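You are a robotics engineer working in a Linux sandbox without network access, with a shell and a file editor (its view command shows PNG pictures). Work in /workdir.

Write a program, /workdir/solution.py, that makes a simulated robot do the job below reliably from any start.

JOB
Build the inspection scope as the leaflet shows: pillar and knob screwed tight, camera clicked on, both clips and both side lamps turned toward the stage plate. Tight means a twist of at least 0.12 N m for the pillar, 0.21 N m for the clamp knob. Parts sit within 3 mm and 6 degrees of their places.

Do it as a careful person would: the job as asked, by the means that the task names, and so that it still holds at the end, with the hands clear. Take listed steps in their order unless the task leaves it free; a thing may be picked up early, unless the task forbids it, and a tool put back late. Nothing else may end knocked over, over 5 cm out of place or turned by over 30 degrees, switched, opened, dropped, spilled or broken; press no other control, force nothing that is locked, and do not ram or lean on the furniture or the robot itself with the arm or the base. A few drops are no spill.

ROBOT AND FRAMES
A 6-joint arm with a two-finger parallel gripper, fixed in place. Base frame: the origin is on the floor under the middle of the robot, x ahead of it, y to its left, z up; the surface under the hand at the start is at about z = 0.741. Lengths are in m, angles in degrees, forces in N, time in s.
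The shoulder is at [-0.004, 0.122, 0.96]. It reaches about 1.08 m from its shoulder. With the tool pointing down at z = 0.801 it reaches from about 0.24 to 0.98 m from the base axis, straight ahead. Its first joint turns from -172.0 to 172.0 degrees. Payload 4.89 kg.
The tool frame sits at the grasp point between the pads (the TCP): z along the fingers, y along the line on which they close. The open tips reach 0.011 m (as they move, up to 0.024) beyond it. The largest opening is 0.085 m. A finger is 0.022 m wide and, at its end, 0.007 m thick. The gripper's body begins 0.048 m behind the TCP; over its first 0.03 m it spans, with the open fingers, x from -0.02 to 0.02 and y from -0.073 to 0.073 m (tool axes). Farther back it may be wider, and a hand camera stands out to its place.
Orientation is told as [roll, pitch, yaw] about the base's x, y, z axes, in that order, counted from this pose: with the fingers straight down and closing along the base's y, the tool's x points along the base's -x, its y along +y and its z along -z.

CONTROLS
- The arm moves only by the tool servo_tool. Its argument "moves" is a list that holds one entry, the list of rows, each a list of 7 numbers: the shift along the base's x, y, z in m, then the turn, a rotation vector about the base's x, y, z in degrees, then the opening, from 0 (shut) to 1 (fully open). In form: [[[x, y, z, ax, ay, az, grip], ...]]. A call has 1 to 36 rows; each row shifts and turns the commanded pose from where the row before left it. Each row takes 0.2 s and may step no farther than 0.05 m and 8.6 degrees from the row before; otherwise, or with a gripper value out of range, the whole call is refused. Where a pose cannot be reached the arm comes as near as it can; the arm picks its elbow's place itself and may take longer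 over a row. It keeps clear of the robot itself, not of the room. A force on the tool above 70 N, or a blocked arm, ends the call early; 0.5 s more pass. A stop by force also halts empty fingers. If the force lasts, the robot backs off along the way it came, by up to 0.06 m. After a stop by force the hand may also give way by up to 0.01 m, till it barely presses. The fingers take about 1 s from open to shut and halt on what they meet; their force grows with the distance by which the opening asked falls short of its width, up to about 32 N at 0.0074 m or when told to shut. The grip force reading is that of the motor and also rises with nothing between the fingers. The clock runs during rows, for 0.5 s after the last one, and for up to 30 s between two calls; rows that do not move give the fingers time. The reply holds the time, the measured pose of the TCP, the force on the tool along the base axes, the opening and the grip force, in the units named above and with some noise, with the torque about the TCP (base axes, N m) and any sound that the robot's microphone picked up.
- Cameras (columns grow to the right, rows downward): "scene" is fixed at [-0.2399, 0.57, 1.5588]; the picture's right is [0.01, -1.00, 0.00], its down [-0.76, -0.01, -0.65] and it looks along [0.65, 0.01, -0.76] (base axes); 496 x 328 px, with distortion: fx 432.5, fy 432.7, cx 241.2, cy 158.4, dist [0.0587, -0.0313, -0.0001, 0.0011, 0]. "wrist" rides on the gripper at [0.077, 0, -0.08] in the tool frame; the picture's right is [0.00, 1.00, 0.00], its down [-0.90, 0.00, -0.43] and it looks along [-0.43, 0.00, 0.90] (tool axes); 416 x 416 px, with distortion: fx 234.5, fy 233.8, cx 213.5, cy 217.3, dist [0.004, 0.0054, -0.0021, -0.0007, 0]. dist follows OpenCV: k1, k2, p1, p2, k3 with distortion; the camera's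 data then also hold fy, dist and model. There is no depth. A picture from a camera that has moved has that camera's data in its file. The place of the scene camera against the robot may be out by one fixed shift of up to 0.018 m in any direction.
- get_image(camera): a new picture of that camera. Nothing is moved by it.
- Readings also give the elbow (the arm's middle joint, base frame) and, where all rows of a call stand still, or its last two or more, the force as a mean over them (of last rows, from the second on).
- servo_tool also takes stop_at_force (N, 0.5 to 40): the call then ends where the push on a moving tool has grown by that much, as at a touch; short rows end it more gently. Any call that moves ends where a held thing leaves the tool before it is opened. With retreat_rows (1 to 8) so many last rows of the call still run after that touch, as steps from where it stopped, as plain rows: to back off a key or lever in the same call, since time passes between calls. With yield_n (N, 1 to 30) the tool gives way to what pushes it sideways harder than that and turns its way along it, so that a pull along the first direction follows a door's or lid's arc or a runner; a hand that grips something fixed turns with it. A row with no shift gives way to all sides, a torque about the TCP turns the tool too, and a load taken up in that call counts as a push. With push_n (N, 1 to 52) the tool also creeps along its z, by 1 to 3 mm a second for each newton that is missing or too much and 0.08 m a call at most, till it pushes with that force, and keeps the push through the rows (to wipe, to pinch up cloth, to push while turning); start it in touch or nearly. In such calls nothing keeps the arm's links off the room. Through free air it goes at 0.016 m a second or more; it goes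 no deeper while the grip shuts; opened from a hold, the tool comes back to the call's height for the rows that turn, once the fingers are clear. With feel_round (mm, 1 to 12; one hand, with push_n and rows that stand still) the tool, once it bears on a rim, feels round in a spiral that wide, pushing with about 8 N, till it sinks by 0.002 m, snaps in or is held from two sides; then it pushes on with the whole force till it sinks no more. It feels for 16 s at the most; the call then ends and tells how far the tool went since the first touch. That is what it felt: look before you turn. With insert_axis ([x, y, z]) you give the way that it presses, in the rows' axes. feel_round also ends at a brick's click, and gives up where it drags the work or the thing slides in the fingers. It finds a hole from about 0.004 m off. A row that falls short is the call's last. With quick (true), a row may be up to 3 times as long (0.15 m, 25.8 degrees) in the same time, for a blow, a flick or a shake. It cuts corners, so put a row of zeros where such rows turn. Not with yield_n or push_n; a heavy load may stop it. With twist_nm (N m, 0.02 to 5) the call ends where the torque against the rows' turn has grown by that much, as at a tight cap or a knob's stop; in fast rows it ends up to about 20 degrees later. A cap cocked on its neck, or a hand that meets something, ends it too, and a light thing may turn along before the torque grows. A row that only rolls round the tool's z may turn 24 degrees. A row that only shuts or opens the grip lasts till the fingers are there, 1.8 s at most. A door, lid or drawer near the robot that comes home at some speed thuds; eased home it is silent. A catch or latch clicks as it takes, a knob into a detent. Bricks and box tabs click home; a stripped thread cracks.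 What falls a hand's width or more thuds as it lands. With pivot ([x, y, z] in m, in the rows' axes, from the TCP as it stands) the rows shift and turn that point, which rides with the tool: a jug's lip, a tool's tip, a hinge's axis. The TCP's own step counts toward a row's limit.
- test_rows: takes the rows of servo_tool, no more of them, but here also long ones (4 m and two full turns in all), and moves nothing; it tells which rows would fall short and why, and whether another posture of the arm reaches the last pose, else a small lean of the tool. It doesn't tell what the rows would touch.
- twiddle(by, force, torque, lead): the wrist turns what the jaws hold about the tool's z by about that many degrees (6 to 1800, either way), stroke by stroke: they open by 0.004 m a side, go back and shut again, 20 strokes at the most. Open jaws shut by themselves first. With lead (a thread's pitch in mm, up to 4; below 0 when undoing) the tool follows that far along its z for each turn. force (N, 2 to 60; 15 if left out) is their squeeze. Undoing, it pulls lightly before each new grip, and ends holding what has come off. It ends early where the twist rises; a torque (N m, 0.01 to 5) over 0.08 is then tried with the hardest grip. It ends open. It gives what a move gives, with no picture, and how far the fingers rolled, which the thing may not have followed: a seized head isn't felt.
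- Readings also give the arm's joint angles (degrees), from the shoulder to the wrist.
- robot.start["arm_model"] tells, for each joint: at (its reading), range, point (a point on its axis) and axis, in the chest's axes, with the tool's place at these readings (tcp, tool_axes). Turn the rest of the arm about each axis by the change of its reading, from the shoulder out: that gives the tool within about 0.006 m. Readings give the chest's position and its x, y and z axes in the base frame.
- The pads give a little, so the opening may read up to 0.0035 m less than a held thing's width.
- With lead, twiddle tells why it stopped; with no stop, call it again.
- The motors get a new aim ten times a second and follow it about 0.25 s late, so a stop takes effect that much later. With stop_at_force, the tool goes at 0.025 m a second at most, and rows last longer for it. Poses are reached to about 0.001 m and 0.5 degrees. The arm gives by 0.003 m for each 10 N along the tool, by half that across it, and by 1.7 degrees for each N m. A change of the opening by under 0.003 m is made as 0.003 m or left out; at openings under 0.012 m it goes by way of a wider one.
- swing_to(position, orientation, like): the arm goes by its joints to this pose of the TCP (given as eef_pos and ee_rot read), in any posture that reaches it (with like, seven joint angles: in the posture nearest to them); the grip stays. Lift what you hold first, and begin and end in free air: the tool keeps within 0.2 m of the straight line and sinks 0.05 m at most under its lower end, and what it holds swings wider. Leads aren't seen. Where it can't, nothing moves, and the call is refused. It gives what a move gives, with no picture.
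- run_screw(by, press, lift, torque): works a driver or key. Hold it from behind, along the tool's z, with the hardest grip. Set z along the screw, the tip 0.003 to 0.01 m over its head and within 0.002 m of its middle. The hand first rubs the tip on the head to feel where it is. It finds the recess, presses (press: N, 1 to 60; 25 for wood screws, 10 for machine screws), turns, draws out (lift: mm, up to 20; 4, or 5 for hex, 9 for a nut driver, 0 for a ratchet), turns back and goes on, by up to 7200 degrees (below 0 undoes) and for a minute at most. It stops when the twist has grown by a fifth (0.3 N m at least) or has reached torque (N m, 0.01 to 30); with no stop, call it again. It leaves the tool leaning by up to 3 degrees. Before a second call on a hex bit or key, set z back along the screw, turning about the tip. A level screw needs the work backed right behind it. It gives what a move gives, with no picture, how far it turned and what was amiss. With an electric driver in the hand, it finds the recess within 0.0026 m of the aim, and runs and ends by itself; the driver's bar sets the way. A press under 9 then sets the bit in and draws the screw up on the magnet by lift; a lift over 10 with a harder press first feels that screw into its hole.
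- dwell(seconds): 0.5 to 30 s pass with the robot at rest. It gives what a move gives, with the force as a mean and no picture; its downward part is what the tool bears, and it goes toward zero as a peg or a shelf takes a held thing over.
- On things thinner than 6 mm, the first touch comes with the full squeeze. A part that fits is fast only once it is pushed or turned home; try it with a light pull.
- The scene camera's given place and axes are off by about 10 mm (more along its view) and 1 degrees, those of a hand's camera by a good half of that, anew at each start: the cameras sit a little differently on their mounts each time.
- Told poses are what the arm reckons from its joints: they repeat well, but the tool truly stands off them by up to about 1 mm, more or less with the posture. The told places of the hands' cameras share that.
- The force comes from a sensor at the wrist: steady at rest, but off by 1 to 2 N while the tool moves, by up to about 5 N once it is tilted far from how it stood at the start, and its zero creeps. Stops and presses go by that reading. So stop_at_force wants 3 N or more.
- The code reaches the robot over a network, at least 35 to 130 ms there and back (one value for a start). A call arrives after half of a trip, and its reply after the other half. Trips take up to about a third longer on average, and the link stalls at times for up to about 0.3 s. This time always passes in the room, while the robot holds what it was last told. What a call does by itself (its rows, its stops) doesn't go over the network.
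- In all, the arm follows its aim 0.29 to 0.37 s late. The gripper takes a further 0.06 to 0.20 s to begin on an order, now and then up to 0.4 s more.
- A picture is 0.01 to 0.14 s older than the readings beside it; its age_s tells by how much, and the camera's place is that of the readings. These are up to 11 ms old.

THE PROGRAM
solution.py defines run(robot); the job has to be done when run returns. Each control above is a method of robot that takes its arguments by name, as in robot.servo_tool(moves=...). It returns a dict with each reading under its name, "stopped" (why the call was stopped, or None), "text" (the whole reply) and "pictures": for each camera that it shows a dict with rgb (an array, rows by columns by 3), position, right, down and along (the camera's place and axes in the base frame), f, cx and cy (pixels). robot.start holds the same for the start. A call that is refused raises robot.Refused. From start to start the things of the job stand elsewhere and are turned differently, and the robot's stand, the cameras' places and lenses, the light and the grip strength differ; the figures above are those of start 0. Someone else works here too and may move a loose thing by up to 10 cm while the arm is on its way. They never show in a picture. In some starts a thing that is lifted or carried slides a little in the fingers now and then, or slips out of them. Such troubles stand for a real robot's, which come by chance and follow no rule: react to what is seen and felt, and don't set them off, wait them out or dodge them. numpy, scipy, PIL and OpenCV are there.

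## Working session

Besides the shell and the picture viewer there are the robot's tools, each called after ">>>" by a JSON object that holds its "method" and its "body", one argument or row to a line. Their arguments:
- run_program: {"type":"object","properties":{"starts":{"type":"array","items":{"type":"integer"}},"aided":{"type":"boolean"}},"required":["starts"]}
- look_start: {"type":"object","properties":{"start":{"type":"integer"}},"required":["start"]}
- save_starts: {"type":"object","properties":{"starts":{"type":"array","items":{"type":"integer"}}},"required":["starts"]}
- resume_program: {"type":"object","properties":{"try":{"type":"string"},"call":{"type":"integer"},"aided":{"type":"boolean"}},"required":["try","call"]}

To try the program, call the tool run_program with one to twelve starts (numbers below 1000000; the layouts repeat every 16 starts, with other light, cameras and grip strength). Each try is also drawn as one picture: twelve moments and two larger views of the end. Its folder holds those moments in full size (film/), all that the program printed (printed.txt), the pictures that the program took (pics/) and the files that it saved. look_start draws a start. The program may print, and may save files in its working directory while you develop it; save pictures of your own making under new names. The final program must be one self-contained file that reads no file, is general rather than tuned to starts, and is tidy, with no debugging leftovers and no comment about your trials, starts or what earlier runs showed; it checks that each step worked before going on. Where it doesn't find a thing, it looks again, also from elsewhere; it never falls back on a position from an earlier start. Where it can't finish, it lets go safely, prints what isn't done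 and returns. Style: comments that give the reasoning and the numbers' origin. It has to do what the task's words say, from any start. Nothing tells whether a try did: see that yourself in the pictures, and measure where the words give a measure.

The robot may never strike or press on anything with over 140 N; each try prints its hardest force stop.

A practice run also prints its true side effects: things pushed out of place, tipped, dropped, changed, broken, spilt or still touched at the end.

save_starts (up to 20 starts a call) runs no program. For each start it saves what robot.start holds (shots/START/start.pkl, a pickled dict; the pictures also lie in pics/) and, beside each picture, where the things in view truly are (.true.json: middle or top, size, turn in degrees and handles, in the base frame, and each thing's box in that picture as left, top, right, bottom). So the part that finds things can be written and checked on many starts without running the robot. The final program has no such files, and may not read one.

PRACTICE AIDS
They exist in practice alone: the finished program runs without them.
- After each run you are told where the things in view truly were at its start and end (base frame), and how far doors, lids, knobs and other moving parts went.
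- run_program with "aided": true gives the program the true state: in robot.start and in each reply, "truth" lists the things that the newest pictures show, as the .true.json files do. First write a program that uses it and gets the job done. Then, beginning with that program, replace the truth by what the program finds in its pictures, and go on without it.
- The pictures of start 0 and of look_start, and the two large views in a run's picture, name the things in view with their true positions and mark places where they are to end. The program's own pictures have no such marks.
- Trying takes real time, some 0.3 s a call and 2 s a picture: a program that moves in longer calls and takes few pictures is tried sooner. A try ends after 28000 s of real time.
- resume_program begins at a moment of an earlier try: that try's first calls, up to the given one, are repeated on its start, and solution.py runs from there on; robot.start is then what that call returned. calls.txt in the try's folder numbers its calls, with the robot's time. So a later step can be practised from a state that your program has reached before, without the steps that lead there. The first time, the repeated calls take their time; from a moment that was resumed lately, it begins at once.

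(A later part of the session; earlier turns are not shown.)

```bash
cd /workdir && cat src/75_steps.py src/85_job.py
```

```text
# ---------------------------------------------------------------- the leaflet's steps

class Step:
    """A part's seat in the base's frame, in mm. rims: how far above its seat it meets each rim that
    it has to pass; mate: the part with the lowest of them. drop: a thin part may be let go this far
    over its seat, since the tips can't follow it down. A screw has the torque that makes it tight
    (N m), its pitch, and the height over its seat at which its thread begins."""

    def __init__(self, name, at, z, rims, mate=None, yaw=0.0, drop=0.0, torque=0.0, pitch=0.0, thread=0.0):
        self.name, self.mate, self.drop = name, mate, drop * MM
        self.torque, self.pitch, self.thread = torque, pitch * MM, thread * MM
        self.seat = pose((np.array(at) + Z * z) * MM) @ turn(Z, yaw)
        self.rims = [rim * MM for rim in rims]


def toward_stage(at):
    return np.degrees(np.arctan2(STAGE_AT[1] - at[1], STAGE_AT[0] - at[0]))


STEPS = [Step("pillar", PILLAR_AT, 0, [12], torque=0.12, pitch=1.25, thread=5.5),
         Step("rod", ROD_AT, 0, [22]),
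         Step("plate", STAGE_AT, 0, [3.2], drop=3.5),
         Step("long sleeve", PILLAR_AT, 0, [128], "pillar"),
         *(Step("clip", at, 0.7, [7.3], yaw=toward_stage(at)) for at in CLIPS_AT),
         Step("ring lamp", PILLAR_AT, 60, [72, 68], "pillar"),
         Step("short sleeve", PILLAR_AT, 78, [50], "pillar"),
         Step("lens arm", PILLAR_AT, 108, [24, 20], "pillar"),
         Step("washer", PILLAR_AT, 130, [18], "pillar", drop=6),
         Step("knob", PILLAR_AT, 136, [12], "pillar", torque=0.21, pitch=1.0, thread=6.5),
         *(Step("lamp", at, 1.5, [12.5], yaw=toward_stage(at)) for at in LAMPS_AT),
         Step("lens", STAGE_AT, 82, [48], "lens arm"),
         Step("adapter", STAGE_AT, 158, [18], "lens"),
         Step("camera", STAGE_AT, 194, [6], "adapter")]

# These can still be turned in their seats, and are if they are off by more than so many degrees:
# half the 6 allowed, or what moves an arm's ring by 2 mm.
SWIVELS = {"clip": 2.5, "lamp": 3, "camera": 3, "ring lamp": 1.5, "lens arm": 1.5}


# ---------------------------------------------------------------- building

STIFFNESS = 6.7 / MM          # of the arm across the tool, as stated, in N per m
TIGHTER = 1.5                 # times the torque asked for: the wrist reads it to about 0.03 N m


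def pecks(sight):
    """Offsets to try when a part lands on a rim, the likeliest first: a honeycomb finer than any
    chamfer is wide. A flat view leaves the aim less sure along the line of sight."""
    along = unit(sight * (1, 1, 0))
    doubt = 0.7 + 1.3 * (1 - sight[2] ** 2) ** 2
    grid = sorted(((i + j % 2 / 2, 0.87 * j) for i in range(-6, 7) for j in range(-4, 5)),
                  key=lambda p: np.hypot(p[0] / doubt, p[1] / 0.7))
    return [(u * along + v * np.cross(Z, along)) * 0.9 * MM for u, v in grid[:37]]


class Builder:
    def __init__(self, robot):
        self.robot, self.arm = robot, Arm(robot)
        self.bench = Bench(self.arm)
        self.hand = Hand(self.arm, self.bench)

    def built(self, name):
        return next(b for b in self.bench.built if b.name == name)

    def seat_of(self, step):
        return self.bench.base.T @ step.seat

    def goals(self, step):
        """The poses in which a part may go in, with prices: one that must be turned later costs more."""
        price = 0.0 if step.name in ROUND else 1.5
        yaws = range(0, 360, 15) if step.name in ROUND | {"clip", "lamp"} else [0]
        return [(self.seat_of(step) @ turn(Z, yaw) @ shift(z=step.drop), price * (yaw != 0)) for yaw in yaws]

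    # ------------------------------------------------------------ lining up

    def sight_base(self, views):
        """Refits the base with all that is on it; one view alone moves it less readily."""
        bench, mm = self.bench, 2 if len(views) > 1 else 0.5
        others = [b for b in bench.around(bench.base) if b not in bench.built]
        fit(bench.base, views, others, spread((mm, mm, mm / 2), (0.1, 0.1, mm / 2)), aligned(bench.base.T, Z), (6, 3, 2, 2), bench.built)

    def aims(self, step, yaw, view):
        """For each rim, the pose at seat level in line with which the part passes it, from a new view."""
        bench = self.bench
        self.sight_base([view])
        self.hand.sight(view)
        seat = self.seat_of(step)
        if step.mate:
            mate = self.built(step.mate)
            probe = Body(mate.shape, mate.T)
            fit(probe, [view], bench.around(mate), spread((0.4, 0.4, 0.1), (0.02, 0.02, 0.3)), reaches=(2, 2))
            at = apply(inv(mate.step.seat), step.seat[:3, 3] + Z * step.rims[-1])
            seat = moved(seat, (apply(probe.T, at) - seat[:3, 3]) * (1, 1, 0))
        seat = seat @ turn(Z, yaw_of(inv(seat) @ aligned(self.hand.part, seat[:3, 2])) if step.name in ROUND else yaw)
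        if len(step.rims) == 1:
            return [seat]
        rod = self.built("rod")                             # it leans in its socket
        probe = Body(rod.shape, rod.T)
        weight = spread_about(rod.T @ shift(z=0.011), rod, (0.2, 0.2, 0.1), (1, 1, 0.1))
        fit(probe, [view], bench.around(rod), weight, reaches=(6, 3, 2))
        return [moved(seat, (apply(probe.T, (0, 0, 0.132)) - apply(seat, (0, 0.03, step.rims[0]))) * (1, 1, 0)), seat]

    def line_up(self, step, goal):
        """Brings the part to 4 mm over its first rim, seeing it and the base in the same pictures."""
        hand, bench, arm = self.hand, self.bench, self.arm
        yaw = yaw_of(inv(self.seat_of(step)) @ goal)
        hand.carry(goal)
        for k in range(5):
            view = bench.checked(arm.picture())
            if bench.base.doubted:
                raise Trouble("the base has moved")
            before = arm.in_hand
            aims = self.aims(step, yaw, view)
            if k > 1 and np.linalg.norm((arm.in_hand - before)[:3, 3]) < 0.6 * MM:
                break
            if not hand.as_planned() and hand.suited([(aims[-1] @ shift(z=step.drop + MM), 0.0)], 0.0) is None:
                raise Trouble("it has shifted in the fingers")
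            hover = aims[0] @ shift(z=step.rims[0] + 0.004)
            hand.move(moved(hover, Z * max(0.0, (hand.part - hover)[2, 3])), 0.004, rest=2)
            if hand.move(hover, 0.004, rest=3, stop_at_force=5):
                raise Trouble("it met something on the way down")
            arm.recentre()
        return aims

    # ------------------------------------------------------------ putting in

    def height(self, aim):
        return (inv(aim) @ self.hand.part)[2, 3]

    def pass_rim(self, aim, rim, free, depth=4 * MM):
        """Feels the part over a rim: it is told to go some 3 mm lower, so the arm's give presses it
        on with 10 N at most unless it goes in. Gives the aim at which it went in."""
        hand, arm = self.hand, self.arm
        landings = []
        for offset in pecks(unit((hand.part - arm.tool @ LENS)[:3, 3])):
            for _ in range(3):
                at = moved(aim, offset)
                hand.move(moved(at, Z * (rim + 1.5 * MM)), 0.002, rest=1)
                hand.move(moved(at, Z * (rim - depth)), 0.001, rest=4)
                force = (arm.feel() - free)[:3]
                if force[2] < 2.5:
                    return moved(at, force * (1, 1, 0) / STIFFNESS)
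                landings.append(self.height(aim))
                rim, depth = max(landings[-3:]), 3 * MM
                hand.move(moved(at, Z * (rim + 1.5 * MM)), 0.002)
                if np.linalg.norm(force[:2]) < 0.35 * force[2] and landings[-1] > rim - 0.6 * MM:
                    break
                offset = offset + unit(force * (1, 1, 0)) * 0.5 * MM      # a chamfer points the way
        raise Trouble("it doesn't go in")

    def lower(self, step, goal, floor):
        """Feels the part in, and down until it bears at about a height over its seat. Gives its aim
        and what the wrist reads in free air."""
        hand, arm = self.hand, self.arm
        aims = self.line_up(step, goal)
        free, aim = arm.feel(), aims[0]
        for aim, rim in zip(aims, step.rims):
            if rim > floor + step.drop + 5 * MM:
                aim = self.pass_rim(aim, rim, free)
        for _ in range(4):
            near = floor + step.drop + 0.004
            if self.height(aim) < near + 0.002 or not hand.move(aim @ shift(z=near), 0.003, 2, stop_at_force=8):
                hand.move(aim @ shift(z=floor - 0.004), 0.0008, rest=3, stop_at_force=6)
            if self.height(aim) < floor + step.drop + 2.2 * MM:
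                return aim, free
            aim = self.pass_rim(aim, self.height(aim), free, 3 * MM)
        raise Trouble("it doesn't go home")

    def press(self, free, most):
        """Pushes down ever harder, by some 2.5 N a call, until a snap is heard, the push has reached
        most or the pads slide. Tells whether it snapped."""
        arm, pushes = self.arm, [-np.inf] * 3
        while not arm.heard("snap") and pushes[-1] < most and not pushes[-3] + 1.5 > pushes[-1] > 8 and len(pushes) < 30:
            arm.line(moved(arm.aim, -Z * 1.2 * MM), rest=3)
            pushes.append((arm.feel() - free)[2])
        snapped = arm.heard("snap")
        arm.line(moved(arm.tool, -Z * 0.3 * MM), rest=2)
        return snapped

    def click(self, step, goal):
        """Presses the camera on. Where the pads slide before it snaps, the shut fingers press on its top."""
        hand, arm = self.hand, self.arm
        _, free = self.lower(step, goal, 0.002)
        snapped = self.press(free, 32)
        camera = hand.let_go()
        if self.confirm(step, camera) and not snapped:
            top = pose(apply(camera.T, (0, 0, 0.046)), (camera.T @ hand.grasp.T)[:3, :3]) @ shift(z=-tip_reach(0))
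            arm.grip(0)
            arm.travel(moved(top, Z * 0.015), self.bench.terrain())
            free = arm.feel()
            arm.line(moved(top, -Z * 0.003), 0.001, rest=2, stop_at_force=5)
            snapped = self.press(free, 40)
            arm.line(moved(top, Z * 0.03), 0.005)
            arm.grip(FULL)
            if not snapped:
                print("No click was heard from the camera, though it was pressed on with 40 N.")

    def screw(self, step, goal):
        hand, arm = self.hand, self.arm
        _, free = self.lower(step, goal, step.thread)
        if hand.grasp.T[2, 2] > -0.999:
            return self.strokes(step, free)
        if not hand.as_planned():                           # take it anew, along its axis
            straight = aligned(hand.part, Z) @ hand.grasp.T
            arm.grip(hand.grasp.width + GAP, rest=2)
            arm.line(straight, 0.003, rest=2)
            hand.seat(inv(hand.grasp.T), self.bench.held)
        for _ in range(5):
            reply = arm.took(self.robot.twiddle(by=1800, force=15, torque=TIGHTER * step.torque, lead=step.pitch / MM))
            if reply["stopped"]:
                return

    def strokes(self, step, free):
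        """Screws with a leaning tool, where the arm can't stand it straight: the hand swings round the
        screw's axis, and takes hold anew for each stroke. The axis is known to a millimetre only, which
        would drag the base; so at each of its halts the hand learns to give way to the side."""
        hand, arm, terrain = self.hand, self.arm, self.bench.terrain()
        axis, start, width = aligned(hand.part, Z), arm.tool, hand.grasp.width
        angles = np.arange(-75, 76, 15)
        tools = np.array([[turned(start, axis, a, sink) for a in angles] for sink in (-MM, step.thread)])
        good = np.isfinite(awkwardness(arm.kinematics, terrain, tools, 0.0).sum(0) + crowding(tools[1], terrain, width))
        low = angles[~good & (angles < 0)].max(initial=-90) + 15
        high = angles[~good & (angles > 0)].min(initial=90) - 15
        if high - low < 30:
            raise Trouble("the hand has no room to swing")
        give = np.zeros((len(angles), 3))

        def swing(a, b, sink):
            arm.follow([moved(turned(start, axis, c, sink), [np.interp(c, angles, g) for g in give.T])
                        for c in np.linspace(a, b, 2 + int(abs(b - a) / 6))[1:]], rest=3)

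        a, rolled, free, twists, tight = 0, 0, [free], [0.0], []
        while rolled < 360 * (step.thread / step.pitch + 2.5):
            if a <= low:
                arm.grip(width + GAP, rest=2)
                free.append(arm.feel())
                swing(a, high, step.pitch * rolled / 360 - 0.5 * MM)
                free.append(arm.feel())
                arm.grip(0, rest=2)
                a = high
            by = min(a - low, 4 if max(twists[-2:]) > 0.07 else 15)      # the twist grows by 0.01 N m a degree
            swing(a, a - by, step.pitch * (rolled + by) / 360 + 0.3 * MM)
            a, rolled = a - by, rolled + by
            force, torque = np.split(arm.feel() - np.median(free[-6:], axis=0), 2)
            twists.append((torque + np.cross((arm.tool - axis)[:3, 3], force))[2])
            k = np.abs(angles - a).argmin()
            give[slice(k, k + 1) if len(free) > 3 else slice(0, k + 1) if a > low else k] += 0.7 * force * (1, 1, 0) / STIFFNESS
            SPY.note("stroke", rolled, a, np.round(force, 1), round(twists[-1], 2))
            tight += twists[-1:] * bool(twists[-1] > 1.15 * step.torque)
            if len(tight) > 1 and tight[-1] > TIGHTER * step.torque or len(tight) > 12:      # or the pads slip
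                return
        raise Trouble("it doesn't get tight")

    # ------------------------------------------------------------ checking

    def inspect(self, body, views):
        """Fits a part on the base to views from two sides, or up to four where it is hard to make out."""
        bench, size = self.bench, body.shape.radius
        believed = inv(bench.base.T) @ body.T
        for k in range(4):
            views += bench.looks([body.middle], 0.14 + size, apart=views, size=size + 0.03)
            if len(views) > 1:
                self.sight_base(views)
                body.T = bench.base.T @ believed
                fit(body, views, bench.around(body), spread_about(pose(body.middle), body, (2, 2, 1), 3), reaches=(6, 3, 2))
                body.likeness = likeness(body, views, bench.around(body))
                if body.likeness > LIKELY:
                    break
        body.doubted, body.seat = False, inv(bench.base.T) @ body.T

    def confirm(self, step, body):
        """Looks whether a part that left the hand sits in its seat. If not, it is loose or missing again."""
        bench = self.bench
        if body.name != step.name or np.linalg.norm((body.T - self.seat_of(step))[:2, 3]) > 0.02:
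            bench.lose(body)
            return False
        bench.loose.append(body)
        views = [bench.checked(self.arm.picture())]
        self.inspect(body, views)
        seat = self.seat_of(step)
        if body.likeness < SURE:                            # it may have stuck on its way, or slid on
            yaw = yaw_of(inv(seat) @ body.T)
            poses = [seat @ turn(Z, yaw + a) for a in (range(0, 360, 10) if step.name in ("clip", "lamp") else [0])]
            for T in scan(body.shape, poses, np.arange(0, step.rims[0] + 0.004, MM)[:, None] * Z, views, 3):
                probe = Body(body.shape, T)
                fit(probe, views, bench.around(body), spread_about(pose(probe.middle), probe, 2, 3), reaches=(4, 2))
                probe.likeness = likeness(probe, views, bench.around(body))
                if probe.likeness > body.likeness + 0.1:
                    body.T, body.likeness = probe.T, probe.likeness
        # The arms droop by 3 degrees until the knob is tight; a plate that lies on its rim leans by 3.
        off, lean = inv(seat) @ body.T, 1.8 if step.name == "plate" else 7
        if body.likeness < GONE:
            bench.lose(body)
        elif abs(off[2, 3]) < 2.8 * MM and np.linalg.norm(off[:2, 3]) < 4.5 * MM and tilt_of(off) < lean:
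            bench.loose.remove(body)
            body.step, body.seat = step, inv(bench.base.T) @ body.T
            bench.built.append(body)
        return body in bench.built

    def askew(self, body):
        """The turn that would set a seated part right."""
        return -yaw_of(inv(self.seat_of(body.step)) @ body.T)

    def swivel(self, body):
        """Takes hold of a seated part and turns it toward its right yaw, as far as one grasp allows."""
        bench, hand, arm = self.bench, self.hand, self.arm
        wanted, axis, options = self.askew(body), aligned(body.T, Z), []
        for share in (1, 1 / 2, 1 / 3, 1 / 5):
            way = [turned(body.T, axis, a) for a in np.linspace(0, share * wanted, 3 + int(abs(share * wanted) / 12))]
            grasp = choose_grasp(arm.kinematics, bench.terrain(body), body.name, [(way[0], 0.0)], [(way[-1], 0.0)], 0.01, via=way[1:-1])
            if grasp:
                options.append((grasp.cost + 1 / share, share, grasp))
                if grasp.cost < 6:
                    break
        if not options:
            raise Hopeless(f"there is no way to turn the {body.name}")
        _, share, grasp = min(options, key=lambda option: option[0])
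        hand.take(body, grasp)
        axis, start = aligned(hand.part, Z), arm.aim
        angle = -yaw_of(inv(self.seat_of(body.step)) @ hand.part) if share == 1 else share * wanted
        arm.follow([turned(start, axis, a) for a in np.linspace(0, angle, 2 + int(abs(angle) / 3))], 3, stop_at_force=15)
        self.confirm(body.step, hand.let_go())

    # ------------------------------------------------------------ the steps

    def face_front(self, camera):
        """Looks at the camera's sides until it is clear which one bears the label."""
        views = list(camera.views)
        ahead = yaw_of(self.bench.ahead(camera.middle) @ DOWN)
        for azimuth in sorted((yaw_of(camera.T) + 90 * k for k in range(4)), key=lambda a: abs(wrap(a - ahead))):
            views += self.bench.looks([camera.middle], 0.14, like=turn(Z, azimuth) @ turn(Y, -35) @ DOWN, size=0.045)
            camera.T, margin = front_first(camera, views)
            if margin > 0.15:
                return

    def fetch(self, step):
        """Takes a part for the step, or one that is in its way. Tells whether the grasp can place it."""
        bench, kinematics = self.bench, self.arm.kinematics
        for body in [b for b in bench.loose if b.name == step.name]:
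            bench.looks([body.middle], 0.3, size=0.15)
            if not bench.examine(body):
                bench.lose(body)
            if bench.missing or any(b.doubted for b in bench.loose):
                raise Trouble("things have moved")
            if body.name == "camera":
                self.face_front(body)
            grasp, final = plan_move(kinematics, bench.terrain(body), bench.mat, body, self.goals(step),
                                     step.rims[0] + 0.02, bool(step.torque))
            if grasp:
                self.hand.take(body, grasp)
                return final
        for other in sorted(neighbours(body, bench.loose, 0.06), key=lambda b: np.linalg.norm(b.middle - body.middle)):
            terrain = bench.terrain(other)
            spots = free_spots(bench.terrain(), bench.mat, kinematics.foot)
            places = stations(terrain, spots, other.name, other.shape.resting(-other.T[2, :3]))
            grasp = places and choose_grasp(kinematics, terrain, other.name, [(other.T, 0.0)], places, 0.03)
            if grasp and bench.examine(other):
                self.hand.take(other, grasp)
                return False
        raise Hopeless(f"there is no way to take the {step.name}")

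    def attempt(self, step):
        """Goes on with a step from wherever the last attempt left it."""
        bench, hand = self.bench, self.hand
        fresh = bench.held is None
        if fresh:
            bench.update()
            if step.mate == "lens arm":                     # tightening the knob shifts it a little
                self.inspect(self.built(step.mate), [])
            self.final, self.failures = self.fetch(step), 0
        if not hand.lift():
            return self.confirm(step, hand.let_go())
        if not fresh:
            self.failures += 1
            bench.update()
        planned = fresh and hand.as_planned()
        if not self.final:
            return hand.set_down(hand.grasp.goal) if planned else hand.park()
        goal = hand.grasp.goal if planned else hand.suited(self.goals(step), step.rims[0] + 0.02)
        if goal is None or self.failures > 2:
            return hand.park()
        if step.name == "camera":
            return self.click(step, goal)
        if step.torque:
            self.screw(step, goal)
        else:
            self.lower(step, goal, 0.0)
        body = hand.let_go()
        body.T = moved(body.T, Z * (self.seat_of(step) - body.T)[2, 3])
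        self.confirm(step, body)

    def do(self, step):
        for _ in range(16):
            body = next((b for b in self.bench.built if b.step is step), None)
            try:
                if body is None:
                    self.attempt(step)
                elif abs(self.askew(body)) > SWIVELS.get(step.name, 360):
                    self.swivel(body)
                else:
                    return
            except Trouble as trouble:
                print(f"{step.name}: {trouble}")
        raise Hopeless(f"the {step.name} could not be fitted")


def run(robot):
    builder = Builder(robot)
    builder.bench.survey(View(robot.start["pictures"]["scene"]))
    for step in STEPS:
        builder.do(step)
```

```bash
cd /workdir && cat src/80_hand.py src/70_grasp.py
```

```text
# ---------------------------------------------------------------- taking, carrying and letting go

class Hand:
    """Handles one part at a time, and keeps track of how it sits between the pads."""

    def __init__(self, arm, bench):
        self.arm, self.bench, self.grasp = arm, bench, None

    @property
    def part(self):
        """The pose of the held part."""
        return self.arm.tool @ self.arm.in_hand

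    def holding(self):
        """Empty fingers shut fully. The pads give, so a held part reads up to 3.5 mm too thin."""
        return self.arm.opening > self.grasp.width / 3 - MM

    def move(self, T, step=0.015, rest=0, **options):
        """Takes the held part straight to a pose. Gives the reason for a stop by force, if any."""
        stop = self.arm.line(T @ inv(self.arm.in_hand), step, rest, **options)
        if not self.holding():
            raise Trouble("it slipped out")
        return stop

    def take(self, body, grasp):
        """Shuts the fingers on a part, after a last look from just over it."""
        arm, bench = self.arm, self.bench
        arm.grip(grasp.width + GAP)
        arm.travel(body.T @ grasp.T @ shift(z=-grasp.back), bench.terrain())
        view = bench.checked(arm.picture())
        if any(b.doubted for b in [body] + neighbours(body, bench.loose, 0.05)):
            raise Trouble("things have moved")
        fit(body, [view], bench.around(body), spread_about(pose(body.middle), body, (1, 1, 0.3), (0.1, 0.1, 1)), reaches=(4, 2, 2))
        self.grasp, goal = grasp, body.T @ grasp.T
        arm.recentre()
        arm.line(goal @ shift(z=-grasp.back + 0.004), rest=2)
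        arm.recentre()
        stop = arm.line(goal @ shift(z=-0.005), 0.005, rest=2, stop_at_force=6)
        stop = stop or arm.line(goal, 0.0012, rest=2, stop_at_force=4)
        if not stop or np.linalg.norm((arm.tool - goal)[:3, 3]) < 2 * MM:
            if stop:
                arm.line(moved(arm.aim, Z * 0.8 * MM))
            arm.grip(0, rest=2)
        if not -4.5 * MM < arm.opening - grasp.width < 3 * MM:
            body.doubted = True
            self.draw_back()
            raise Trouble("the grasp missed")
        # The pads centre the part and turn it square to them.
        contact = inv(arm.tool) @ body.T @ grasp.contact @ turn(X, -90)
        contact = aligned(moved(contact, -Y * contact[1, 3]), Y) @ turn(X, 90)
        self.seat(contact @ inv(grasp.contact), body)
        bench.loose = [b for b in bench.loose if b is not body]
        bench.built = [b for b in bench.built if b is not body]
        bench.held = body

    def seat(self, in_hand, body):
        self.arm.in_hand, self.arm.load = in_hand, apply(in_hand, body.shape.sparse)

    def rise_for(self, T):
        """How far the part has to be raised from a pose to be clear of everything by 15 mm."""
        return max(0.0, 0.015 - self.bench.terrain().above(apply(T, self.bench.held.shape.sparse), 7).min())

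    def lift(self):
        """Raises the part clear of everything. Tells whether it came along."""
        arm = self.arm
        stop = arm.line(moved(arm.aim, Z * self.rise_for(self.part)), 0.005, rest=4, stop_at_force=25)
        if stop or not self.holding():
            return False
        self.sight(self.bench.checked(arm.picture()))
        return True

    def sight(self, view):
        """Fits the held part. One view tells little about depth, so the fit is held to what can happen:
        the part slides down the pads, turns about their line, and a pin turns about its own."""
        body, arm = self.bench.held, self.arm
        others = self.bench.around(body)
        believed = view.tool @ arm.in_hand
        contact = believed @ self.grasp.contact
        across = unit(np.cross(view.tool[:3, 1], Z))
        pads = pose(contact[:3, 3], np.c_[across, view.tool[:3, 1], np.cross(across, view.tool[:3, 1])])

        def attempt(T, mm, degrees):
            body.T = T
            weight = (spread_about(T @ inv(believed) @ pads, body, (0.4, 0.4, mm), np.inf)
                      + spread_about(T @ self.grasp.contact, body, np.inf, (0.3, degrees, 3)))
            fit(body, [view], others, weight, reaches=(5, 3, 2, 2))
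            return sharpness(body, [view], others), body.T

        best = near = attempt(believed, 0.5, 1.5)
        if near[0] < SURE or np.linalg.norm((near[1] @ self.grasp.contact - contact)[:3, 3]) > 0.8 * MM:
            poses = [contact @ turn(Y, a) @ inv(self.grasp.contact) for a in range(-40, 41, 4)]
            shifts = np.arange(-0.02, 0.0121, MM)[:, None] * pads[:3, 2]
            for T in [near[1]] + scan(body.shape, poses, shifts, [view], 4):
                score, T = attempt(T, 3, 5)
                jump = np.abs(apply(T, body.shape.corners) - apply(near[1], body.shape.corners)).max()
                if score > max(0.4, best[0], near[0] + min(0.12, 0.03 * jump / MM)):      # a far jump needs more proof
                    best = score, T
        body.likeness, body.T = best if best[0] > GONE else (best[0], believed)
        self.seat(inv(view.tool) @ body.T, body)
        if abs(arm.opening - self.grasp.width) > 4 * MM:      # the pads have slid to a thinner place
            self.grasp.width = arm.opening

    def as_planned(self):
        """Whether the part still sits in the hand about as it was taken."""
        S = self.arm.in_hand @ self.grasp.T
        return np.linalg.norm(S[:3, 3]) < 1.5 * MM and angle_between(self.arm.in_hand[:3, 2], self.grasp.T[2, :3]) < 2.5

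    def suited(self, places, rise):
        """Of places (pose, price), the best for the part as it now sits in the hand; None if none will do."""
        terrain, kinematics, width = self.bench.terrain(), self.arm.kinematics, self.grasp.width
        if not places:
            return None
        tools = np.array([T for T, _ in places]) @ inv(self.arm.in_hand)
        price = awkwardness(kinematics, terrain, tools, rise) + [price for _, price in places]
        some = np.isfinite(price)
        price[some] += crowding(tools[some], terrain, width)
        return next((places[k][0] for k in np.argsort(price)[:np.isfinite(price).sum()]
                     if can_leave(kinematics, terrain, tools[k], width, self.grasp.back)), None)

    def carry(self, T):
        """Takes the part to above a pose."""
        self.arm.travel(moved(T, Z * self.rise_for(T)) @ inv(self.arm.in_hand), self.bench.terrain())
        if not self.holding():
            raise Trouble("it slipped out")
        self.arm.recentre()

    def set_down(self, T):
        """Puts the part on the mat, by touch."""
        self.carry(T)
        self.sight(self.bench.checked(self.arm.picture()))
        if not self.as_planned():
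            T = self.suited([(T, 0.0)], 0.02)
        if T is None:
            raise Trouble("it has shifted in the fingers")
        if not self.move(moved(T, Z * 0.004), 0.005, rest=2, stop_at_force=5):
            self.move(moved(T, -Z * 0.004), 0.0008, rest=2, stop_at_force=3.5)
        self.bench.loose.append(self.let_go())

    def park(self):
        """Puts the part down on a free spot, in whichever way its place in the hand allows."""
        body, terrain = self.bench.held, self.bench.terrain()
        spots = free_spots(terrain, self.bench.mat, self.arm.kinematics.foot)
        rests = [rest for rest, _ in rests_of(body.name, True)]
        T = self.suited([(T, price + 2 * k) for k, rest in enumerate(rests)
                         for T, price in stations(terrain, spots, body.name, rest, 20)], 0.02)
        if T is None:
            T = pose(spots[0], self.part[:3, :3])
            T = moved(T, Z * (spots[0][2] - apply(T, body.shape.corners)[:, 2].min()))
        self.grasp.T = inv(self.arm.in_hand)
        self.set_down(T)

    def let_go(self):
        body, self.bench.held = self.bench.held, None
        body.T = self.part
        self.arm.load = np.zeros((0, 3))
        self.draw_back(way_out(body.shape, inv(self.arm.in_hand), self.grasp.width))
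        return body

    def draw_back(self, back=None):
        """Opens the fingers and takes them off the part along the tool's axis."""
        arm = self.arm
        arm.grip(self.grasp.width + GAP, rest=2)
        if arm.line(arm.aim @ shift(z=-(back or self.grasp.back)), 0.005, rest=1, stop_at_force=15):
            arm.line(moved(arm.aim, Z * 0.03), 0.005, stop_at_force=25)


def turned(T, axis, degrees, sink=0.0):
    """A pose turned about the z of the frame axis, and lowered along it."""
    return axis @ turn(Z, degrees) @ shift(z=-sink) @ inv(axis) @ T


# ---------------------------------------------------------------- choosing a grasp

class Hold:
    """A line in a part, along the z of a frame, on which the pads may close; measures in mm.
    flats: the only turns of the hand about it that meet flat sides squarely."""

    def __init__(self, low, high, width, frame=np.eye(4), flats=None, price=0.0):
        self.low, self.high, self.width, self.frame, self.flats, self.price = low, high, width, frame, flats, price


HOLDS = {
    "pillar": [Hold(45, 126, 20)], "rod": [Hold(50, 131, 8)], "plate": [Hold(0, 8, 57.8)], "washer": [Hold(0, 6, 30)],
    "long sleeve": [Hold(0, 60, 30)], "short sleeve": [Hold(0, 30, 30)], "knob": [Hold(13.5, 25.4, 32)],
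    "lens": [Hold(48, 72.8, 46), Hold(74, 94, 34, price=0.5), Hold(0, 48, 38, price=1)],
    "camera": [Hold(6, 46, 46, flats=(0, 90, 180, 270))],
    "ring lamp": [Hold(0, 18, 21.6, shift(y=-0.03), (90, 270)), Hold(0, 18, 72, shift(y=-0.08), price=3)],
    "lens arm": [Hold(0, 22, 21.6, shift(y=-0.035), (90, 270)), Hold(0, 22, 52, shift(y=-0.08), price=3)],
    # The second holds of these serve to fetch a part that lies crosswise at the end of the reach.
    "clip": [Hold(8.5, 19.5, 11), Hold(16, 32, 0.9, shift(z=0.00785) @ turn(Y, 90), (90, 270), 6)],
    "lamp": [Hold(13, 37, 14.8), Hold(3.5, 17.7, 13.8, shift(0.0133, 0, 0.0674) @ turn(Y, 126.5), price=6)],
    "adapter": [Hold(16, 36, 32), Hold(-8, 8, 40, shift(z=0.02) @ turn(Y, 90), (90, 270), 4)],
}
GAP = 10 * MM                     # the fingers open this much wider than the part

# Clearances to the side and below (mm) with the price of making do with them: for the fingers, and the rest.
FINGER_ROOM = ((3, 2.0, 0.0), (1, 1.5, 0.5), (1, 0.8, 1.5), (0, 0.6, 3.0))
HAND_ROOM = ((15, 10, 0.0), (7, 5, 0.7), (3, 3, 2.0))


class Grasp:
    """T: the tool's pose in the part's frame. contact: a frame at the middle of the touching line,
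    with y along the closing line. back: how far the tool draws back to be clear of the part.
    start, goal: the part's poses where it is taken and where it is set down."""

    def __init__(self, T, contact, width, back, start, goal, cost):
        self.T, self.contact, self.width, self.back = T, contact, width, back
        self.start, self.goal, self.cost = start, goal, cost


def way_out(shape, T, width):
    return max(0.02, tip_reach(width) + 0.008 - apply(inv(T), shape.corners)[:, 2].min())


@functools.lru_cache(maxsize=None)
def placings(hold, lean):
    """Ways to lay the pads on a part with the tool leaning (toward the camera's far side): the tool's
    poses in the frame of the held line, the heights of contact, and prices, the best first."""
    low, high, width = hold.low, hold.high, hold.width
    R = (turn(Y, lean) @ DOWN)[:3, :3]
    fine = 1.0 if width < 12 else 2.0
    asides = np.arange(-12, 13, fine) if lean else np.zeros(1)
    heights = np.arange(low - 10, high + 8, max(0.5 * fine if lean else 0.5, (high - low) / 25))
    tips = np.array([(u, 0, z) for u in asides for z in heights])
    line = np.linspace(low, high, 200)
    on_pad = (line[None, :, None] * Z - tips[:, None]) @ R
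    touch = (np.abs(on_pad[..., 0]) < 10) & (on_pad[..., 2] < -0.5) & (on_pad[..., 2] > -35)
    length = touch.mean(1) * (high - low)
    good = length > min(4.5, 0.3 * (high - low))
    tips, touch, on_pad, length = tips[good], touch[good], on_pad[good], length[good]
    height = (touch * line).sum(1) / touch.sum(1)
    middle = (on_pad * touch[..., None]).sum(1) / touch.sum(1)[:, None]
    # A long touching line near the pad's middle holds best; a deep grasp only hides the part. With
    # less than 6 mm the pads' rounded ends ride up on the chamfer and squeeze the part out.
    price = (3 * np.maximum(1 - length / min(18, high - low), 0) + 2 * np.maximum(6 - length, 0) + np.abs(middle[:, 0]) / 12
             + np.maximum(2.5 + on_pad[..., 2].min(1, where=touch, initial=0) / 2.5, 0) * 2
             + np.maximum(-middle[:, 2] - 11, 0) / 15)
    order = np.argsort(price)
    return poses_of(tips[order] * MM - R[:, 2] * tip_reach(width * MM), R), height[order] * MM, price[order]


def misses_part(shape, T, width):
    """Whether the hand touches the part with its pads only, both when shut and on its way in."""
    points = apply(inv(T), shape.sparse)
    points[:, 1] = np.abs(points[:, 1])
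    swept = np.concatenate([points[::2] + Z * d for d in (0.004, 0.01, 0.018, 0.03, 0.045)])
    return all(box.distance(cloud).min() > (0.6 if k < 2 else 2.5) * MM
               for cloud, opening in ((points, width + 2 * MM), (swept, width + GAP))
               for k, box in enumerate(hand_boxes(round(opening * 1e4))))


def crowding(T, terrain, width):
    """The price of the tightness round the hand at each pose, open and shut; infinite where it doesn't fit."""
    total = np.zeros(len(T))
    for kind, rooms in enumerate((FINGER_ROOM, HAND_ROOM)):
        points = np.concatenate([hand_points(round(w / MM))[kind][::1 + kind] for w in (width, width + GAP)])
        price, left = np.full(len(T), np.inf), np.isfinite(total)
        for margin, height, cost in reversed(rooms):
            left[left] = terrain.clears(T[left], points[::9], margin, height)
            left[left] = terrain.clears(T[left], points, margin, height)
            price[left] = cost
        total += price
    return total


def can_leave(kinematics, terrain, T, width, back):
    """Whether the open hand can come and go along its own axis."""
    path = np.array([T @ shift(z=-d) for d in np.linspace(0, back, 7)[1:]])
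    fingers, rest = hand_points(round((width + GAP) / MM))
    return (terrain.clears(path, fingers, 1, 0.5).all() and terrain.clears(path, rest, 3, 3).all()
            and np.isfinite(kinematics.strain(path, terrain)).all())


def awkwardness(kinematics, terrain, T, rise):
    """The price of tool poses for the arm, there and so much higher, and of their lean and slant."""
    flat = T.reshape(-1, 4, 4)
    higher = flat.copy()
    higher[:, 2, 3] += rise
    lean, slant = np.degrees(np.arccos(np.clip(-flat[:, 2, 2], -1, 1))), np.degrees(np.arcsin(np.abs(flat[:, 2, 1]).clip(0, 1)))
    price = np.where((lean < 66) & (slant < 17), lean / 30 + np.maximum(lean - 48, 0) / 8 + slant / 8, np.inf)
    for poses in (flat, higher):
        some = np.isfinite(price)
        price[some] += kinematics.strain(poses[some], terrain) / 2 if some.any() else 0
    return price.reshape(T.shape[:-2])


def choose_grasp(kinematics, terrain, name, starts, goals, rise, straight=False, via=()):
    """The best grasp that serves both to take a part at one of the starts and to set it down at one
    of the goals, all (pose, price); None if there is none. rise: from how high it has to come down.
    straight: along its axis only. via: poses that it must pass too. The terrain leaves the part out."""
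    shape = SHAPES[name]
    ways = []
    for hold in HOLDS[name]:
        up = (starts[0][0] @ hold.frame)[2, :3]
        level = np.degrees(np.arctan2(up[1], up[0])) if abs(up[2]) < 0.999 else 0      # closes level
        turns = np.arange(0, 360, 15) if abs(up[2]) > 0.5 else np.add.outer((0, 180), (0, -7, 7, -14, 14)).ravel()
        ways += [(hold, a, lean) for a in hold.flats or level + turns for lean in range(-180, 180, 5)]
    frames = np.array([hold.frame @ turn(Z, a) for hold, a, _ in ways])
    rough = frames @ np.array([shift(z=max(hold.high - 12, (hold.low + hold.high) / 2) * MM) @ turn(Y, lean) @ DOWN
                               @ shift(z=-0.016) for hold, _, lean in ways])
    ends = [np.array([T for T, _ in end]) for end in (starts, goals)]
    usable = np.all([(end[0] @ rough)[:, 2, 2] < -0.35 for end in ends], axis=0)
    ways, frames, rough = [way for way, u in zip(ways, usable) if u], frames[usable], rough[usable]
    if not ways:
        return None
    tools = [end[None] @ rough[:, None] for end in ends]
    prices = [awkwardness(kinematics, terrain, T, height) + np.array([price for _, price in end])
              for T, height, end in zip(tools, (0.03, rise), (starts, goals))]
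    sight = tools[1][..., 2, :3] @ unit(LENS[:3, 3] - 0.03 * Z)        # how steeply the camera sees the part
    prices[1] += 1.5 * np.maximum(0.6 - sight, 0)
    if straight:                                                       # screwing is easiest along the axis
        prices[1] += np.where(tools[1][..., 2, 2] < -0.999, 0, 4)
        prices[1] += np.abs(kinematics.solve(tools[1].reshape(-1, 4, 4))[2].reshape(sight.shape)) / 100
    bounds, best = prices[0].min(1) + prices[1].min(1) + [hold.price for hold, _, _ in ways], None
    for k in np.argsort(bounds)[:np.isfinite(bounds).sum()]:
        limit = best.cost - 0.1 if best else np.inf
        if bounds[k] > limit - 0.2:
            break
        poses, heights, price = placings(ways[k][0], ways[k][2])
        poses, width = frames[k] @ poses, ways[k][0].width * MM
        lever = (apply(frames[k], heights[:, None] * Z) - shape.mass_centre) @ ends[0][0][:2, :3].T
        price = price + bounds[k] + np.maximum(np.linalg.norm(lever, axis=1) - 0.025, 0) / 0.02      # its weight turns it
        chosen = np.zeros((2, len(poses)), int)
        for side, end in enumerate(ends):
            extra, least = prices[side][k] - prices[side][k].min(), np.full(len(poses), np.inf)
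            for e in np.argsort(extra)[:min(14, np.isfinite(extra).sum())]:
                open_ = np.nonzero((price + extra[e] < limit) & (extra[e] < least - 0.05))[0]
                total = extra[e] + crowding(end[e] @ poses[open_], terrain, width)
                if np.isfinite(total).any():
                    T = poses[open_[total.argmin()]]
                    if can_leave(kinematics, terrain, end[e] @ T, width, way_out(shape, T, width)):
                        better = total < least[open_]
                        least[open_[better]], chosen[side, open_[better]] = total[better], e
            price = price + least
        for T in via:
            some = price < limit
            price[some] += crowding(T @ poses[some], terrain, width) / len(via)
        for i in np.argsort(price)[:(price < limit).sum()]:
            start, goal = ends[0][chosen[0, i]], ends[1][chosen[1, i]]
            back = way_out(shape, poses[i], width)
            if misses_part(shape, poses[i], width) and all(can_leave(kinematics, terrain, T @ poses[i], width, back)
                                                           for T in (start, goal)):
                best = Grasp(poses[i], frames[k] @ shift(z=heights[i]), width, back, start, goal, price[i])
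                break
    return best


def free_spots(terrain, mat, foot, count=4):
    """Places on the bare mat, far from everything and within easy reach."""
    bare = (np.abs(terrain.maps[0][::5, ::5]) < 0.5 * MM).astype(np.uint8)
    room = cv2.distanceTransform(bare, cv2.DIST_L2, 5) * 5 * MM
    rows, columns = np.indices(bare.shape)
    places = apply(mat, np.dstack([columns * 5 * MM + terrain.LOW[0], rows * 5 * MM + terrain.LOW[1], 0 * rows]))
    merit = np.minimum(room, 0.1) - 0.15 * np.abs(np.linalg.norm((places - foot)[..., :2], axis=2) - 0.65) - (room < 0.02)
    spots = []
    for _ in range(count):
        spots.append(places.reshape(-1, 3)[merit.argmax()])
        merit[np.linalg.norm(places - spots[-1], axis=2) < 0.07] -= 1
    return spots


def stations(terrain, spots, name, rest, spin=360):
    """Poses, with prices, in which a part can be put down on the way, resting like this. spin: the step
    between the yaws of a round part that stands."""
    shape, found = SHAPES[name], []
    for spot in spots:
        for yaw in range(0, 360, spin if name in ROUND and abs(rest[2, 2]) > 0.999 else 20):
            T = pose(spot) @ turn(Z, yaw) @ rest
            under = apply(T, shape.sparse) * (1, 1, 0) + Z * spot[2]
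            if terrain.above(under, 7).min() > -0.5 * MM:
                found.append((T, 0.0 if terrain.above(under, 25).min() > -0.5 * MM else 0.7))
    return found


def plan_move(kinematics, terrain, mat, body, goals, rise, straight):
    """The grasp for a part's next move: to one of the goals, or, where that is impossible or much
    harder, to a free spot from which it goes better. Gives the grasp, or None, and which of the two it is."""
    name, here = body.name, [(body.T, 0.0)]
    best = choose_grasp(kinematics, terrain, name, here, goals, rise, straight)
    final, price = True, best.cost if best else np.inf
    if price < (4 if straight else 5.5):
        return best, final
    spots = free_spots(terrain, mat, kinematics.foot)
    rests = [body.shape.resting(-body.T[2, :3])]
    if name not in ("clip", "lamp", "rod") and tilt_of(body.T) > 20:
        rests.append(np.eye(4))
    for rest in rests:
        options = stations(terrain, spots, name, rest)
        for _ in range(4):
            second = options and choose_grasp(kinematics, terrain, name, options, goals, rise, straight)
            if not second or second.cost + 1.5 > price:
                break
            first = choose_grasp(kinematics, terrain, name, here, [(second.start, 0.0)] + [
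                (second.start @ turn(Z, a), 0.0) for a in range(15, 360, 15) if name in ROUND], 0.03)
            if first and max(first.cost, second.cost) + 1.5 < price:
                best, final, price = first, False, max(first.cost, second.cost) + 1.5
                break
            options = [(T, p) for T, p in options if turn_between(T, second.start) > 25
                       or np.linalg.norm((T - second.start)[:3, 3]) > 0.06]
    if best is None and tilt_of(body.T) > 135 and name in ROUND:      # upside down: onto its side first
        options = stations(terrain, spots, name, body.shape.resting(X))
        best, final = options and choose_grasp(kinematics, terrain, name, here, options, 0.03), False
    return best, final
```

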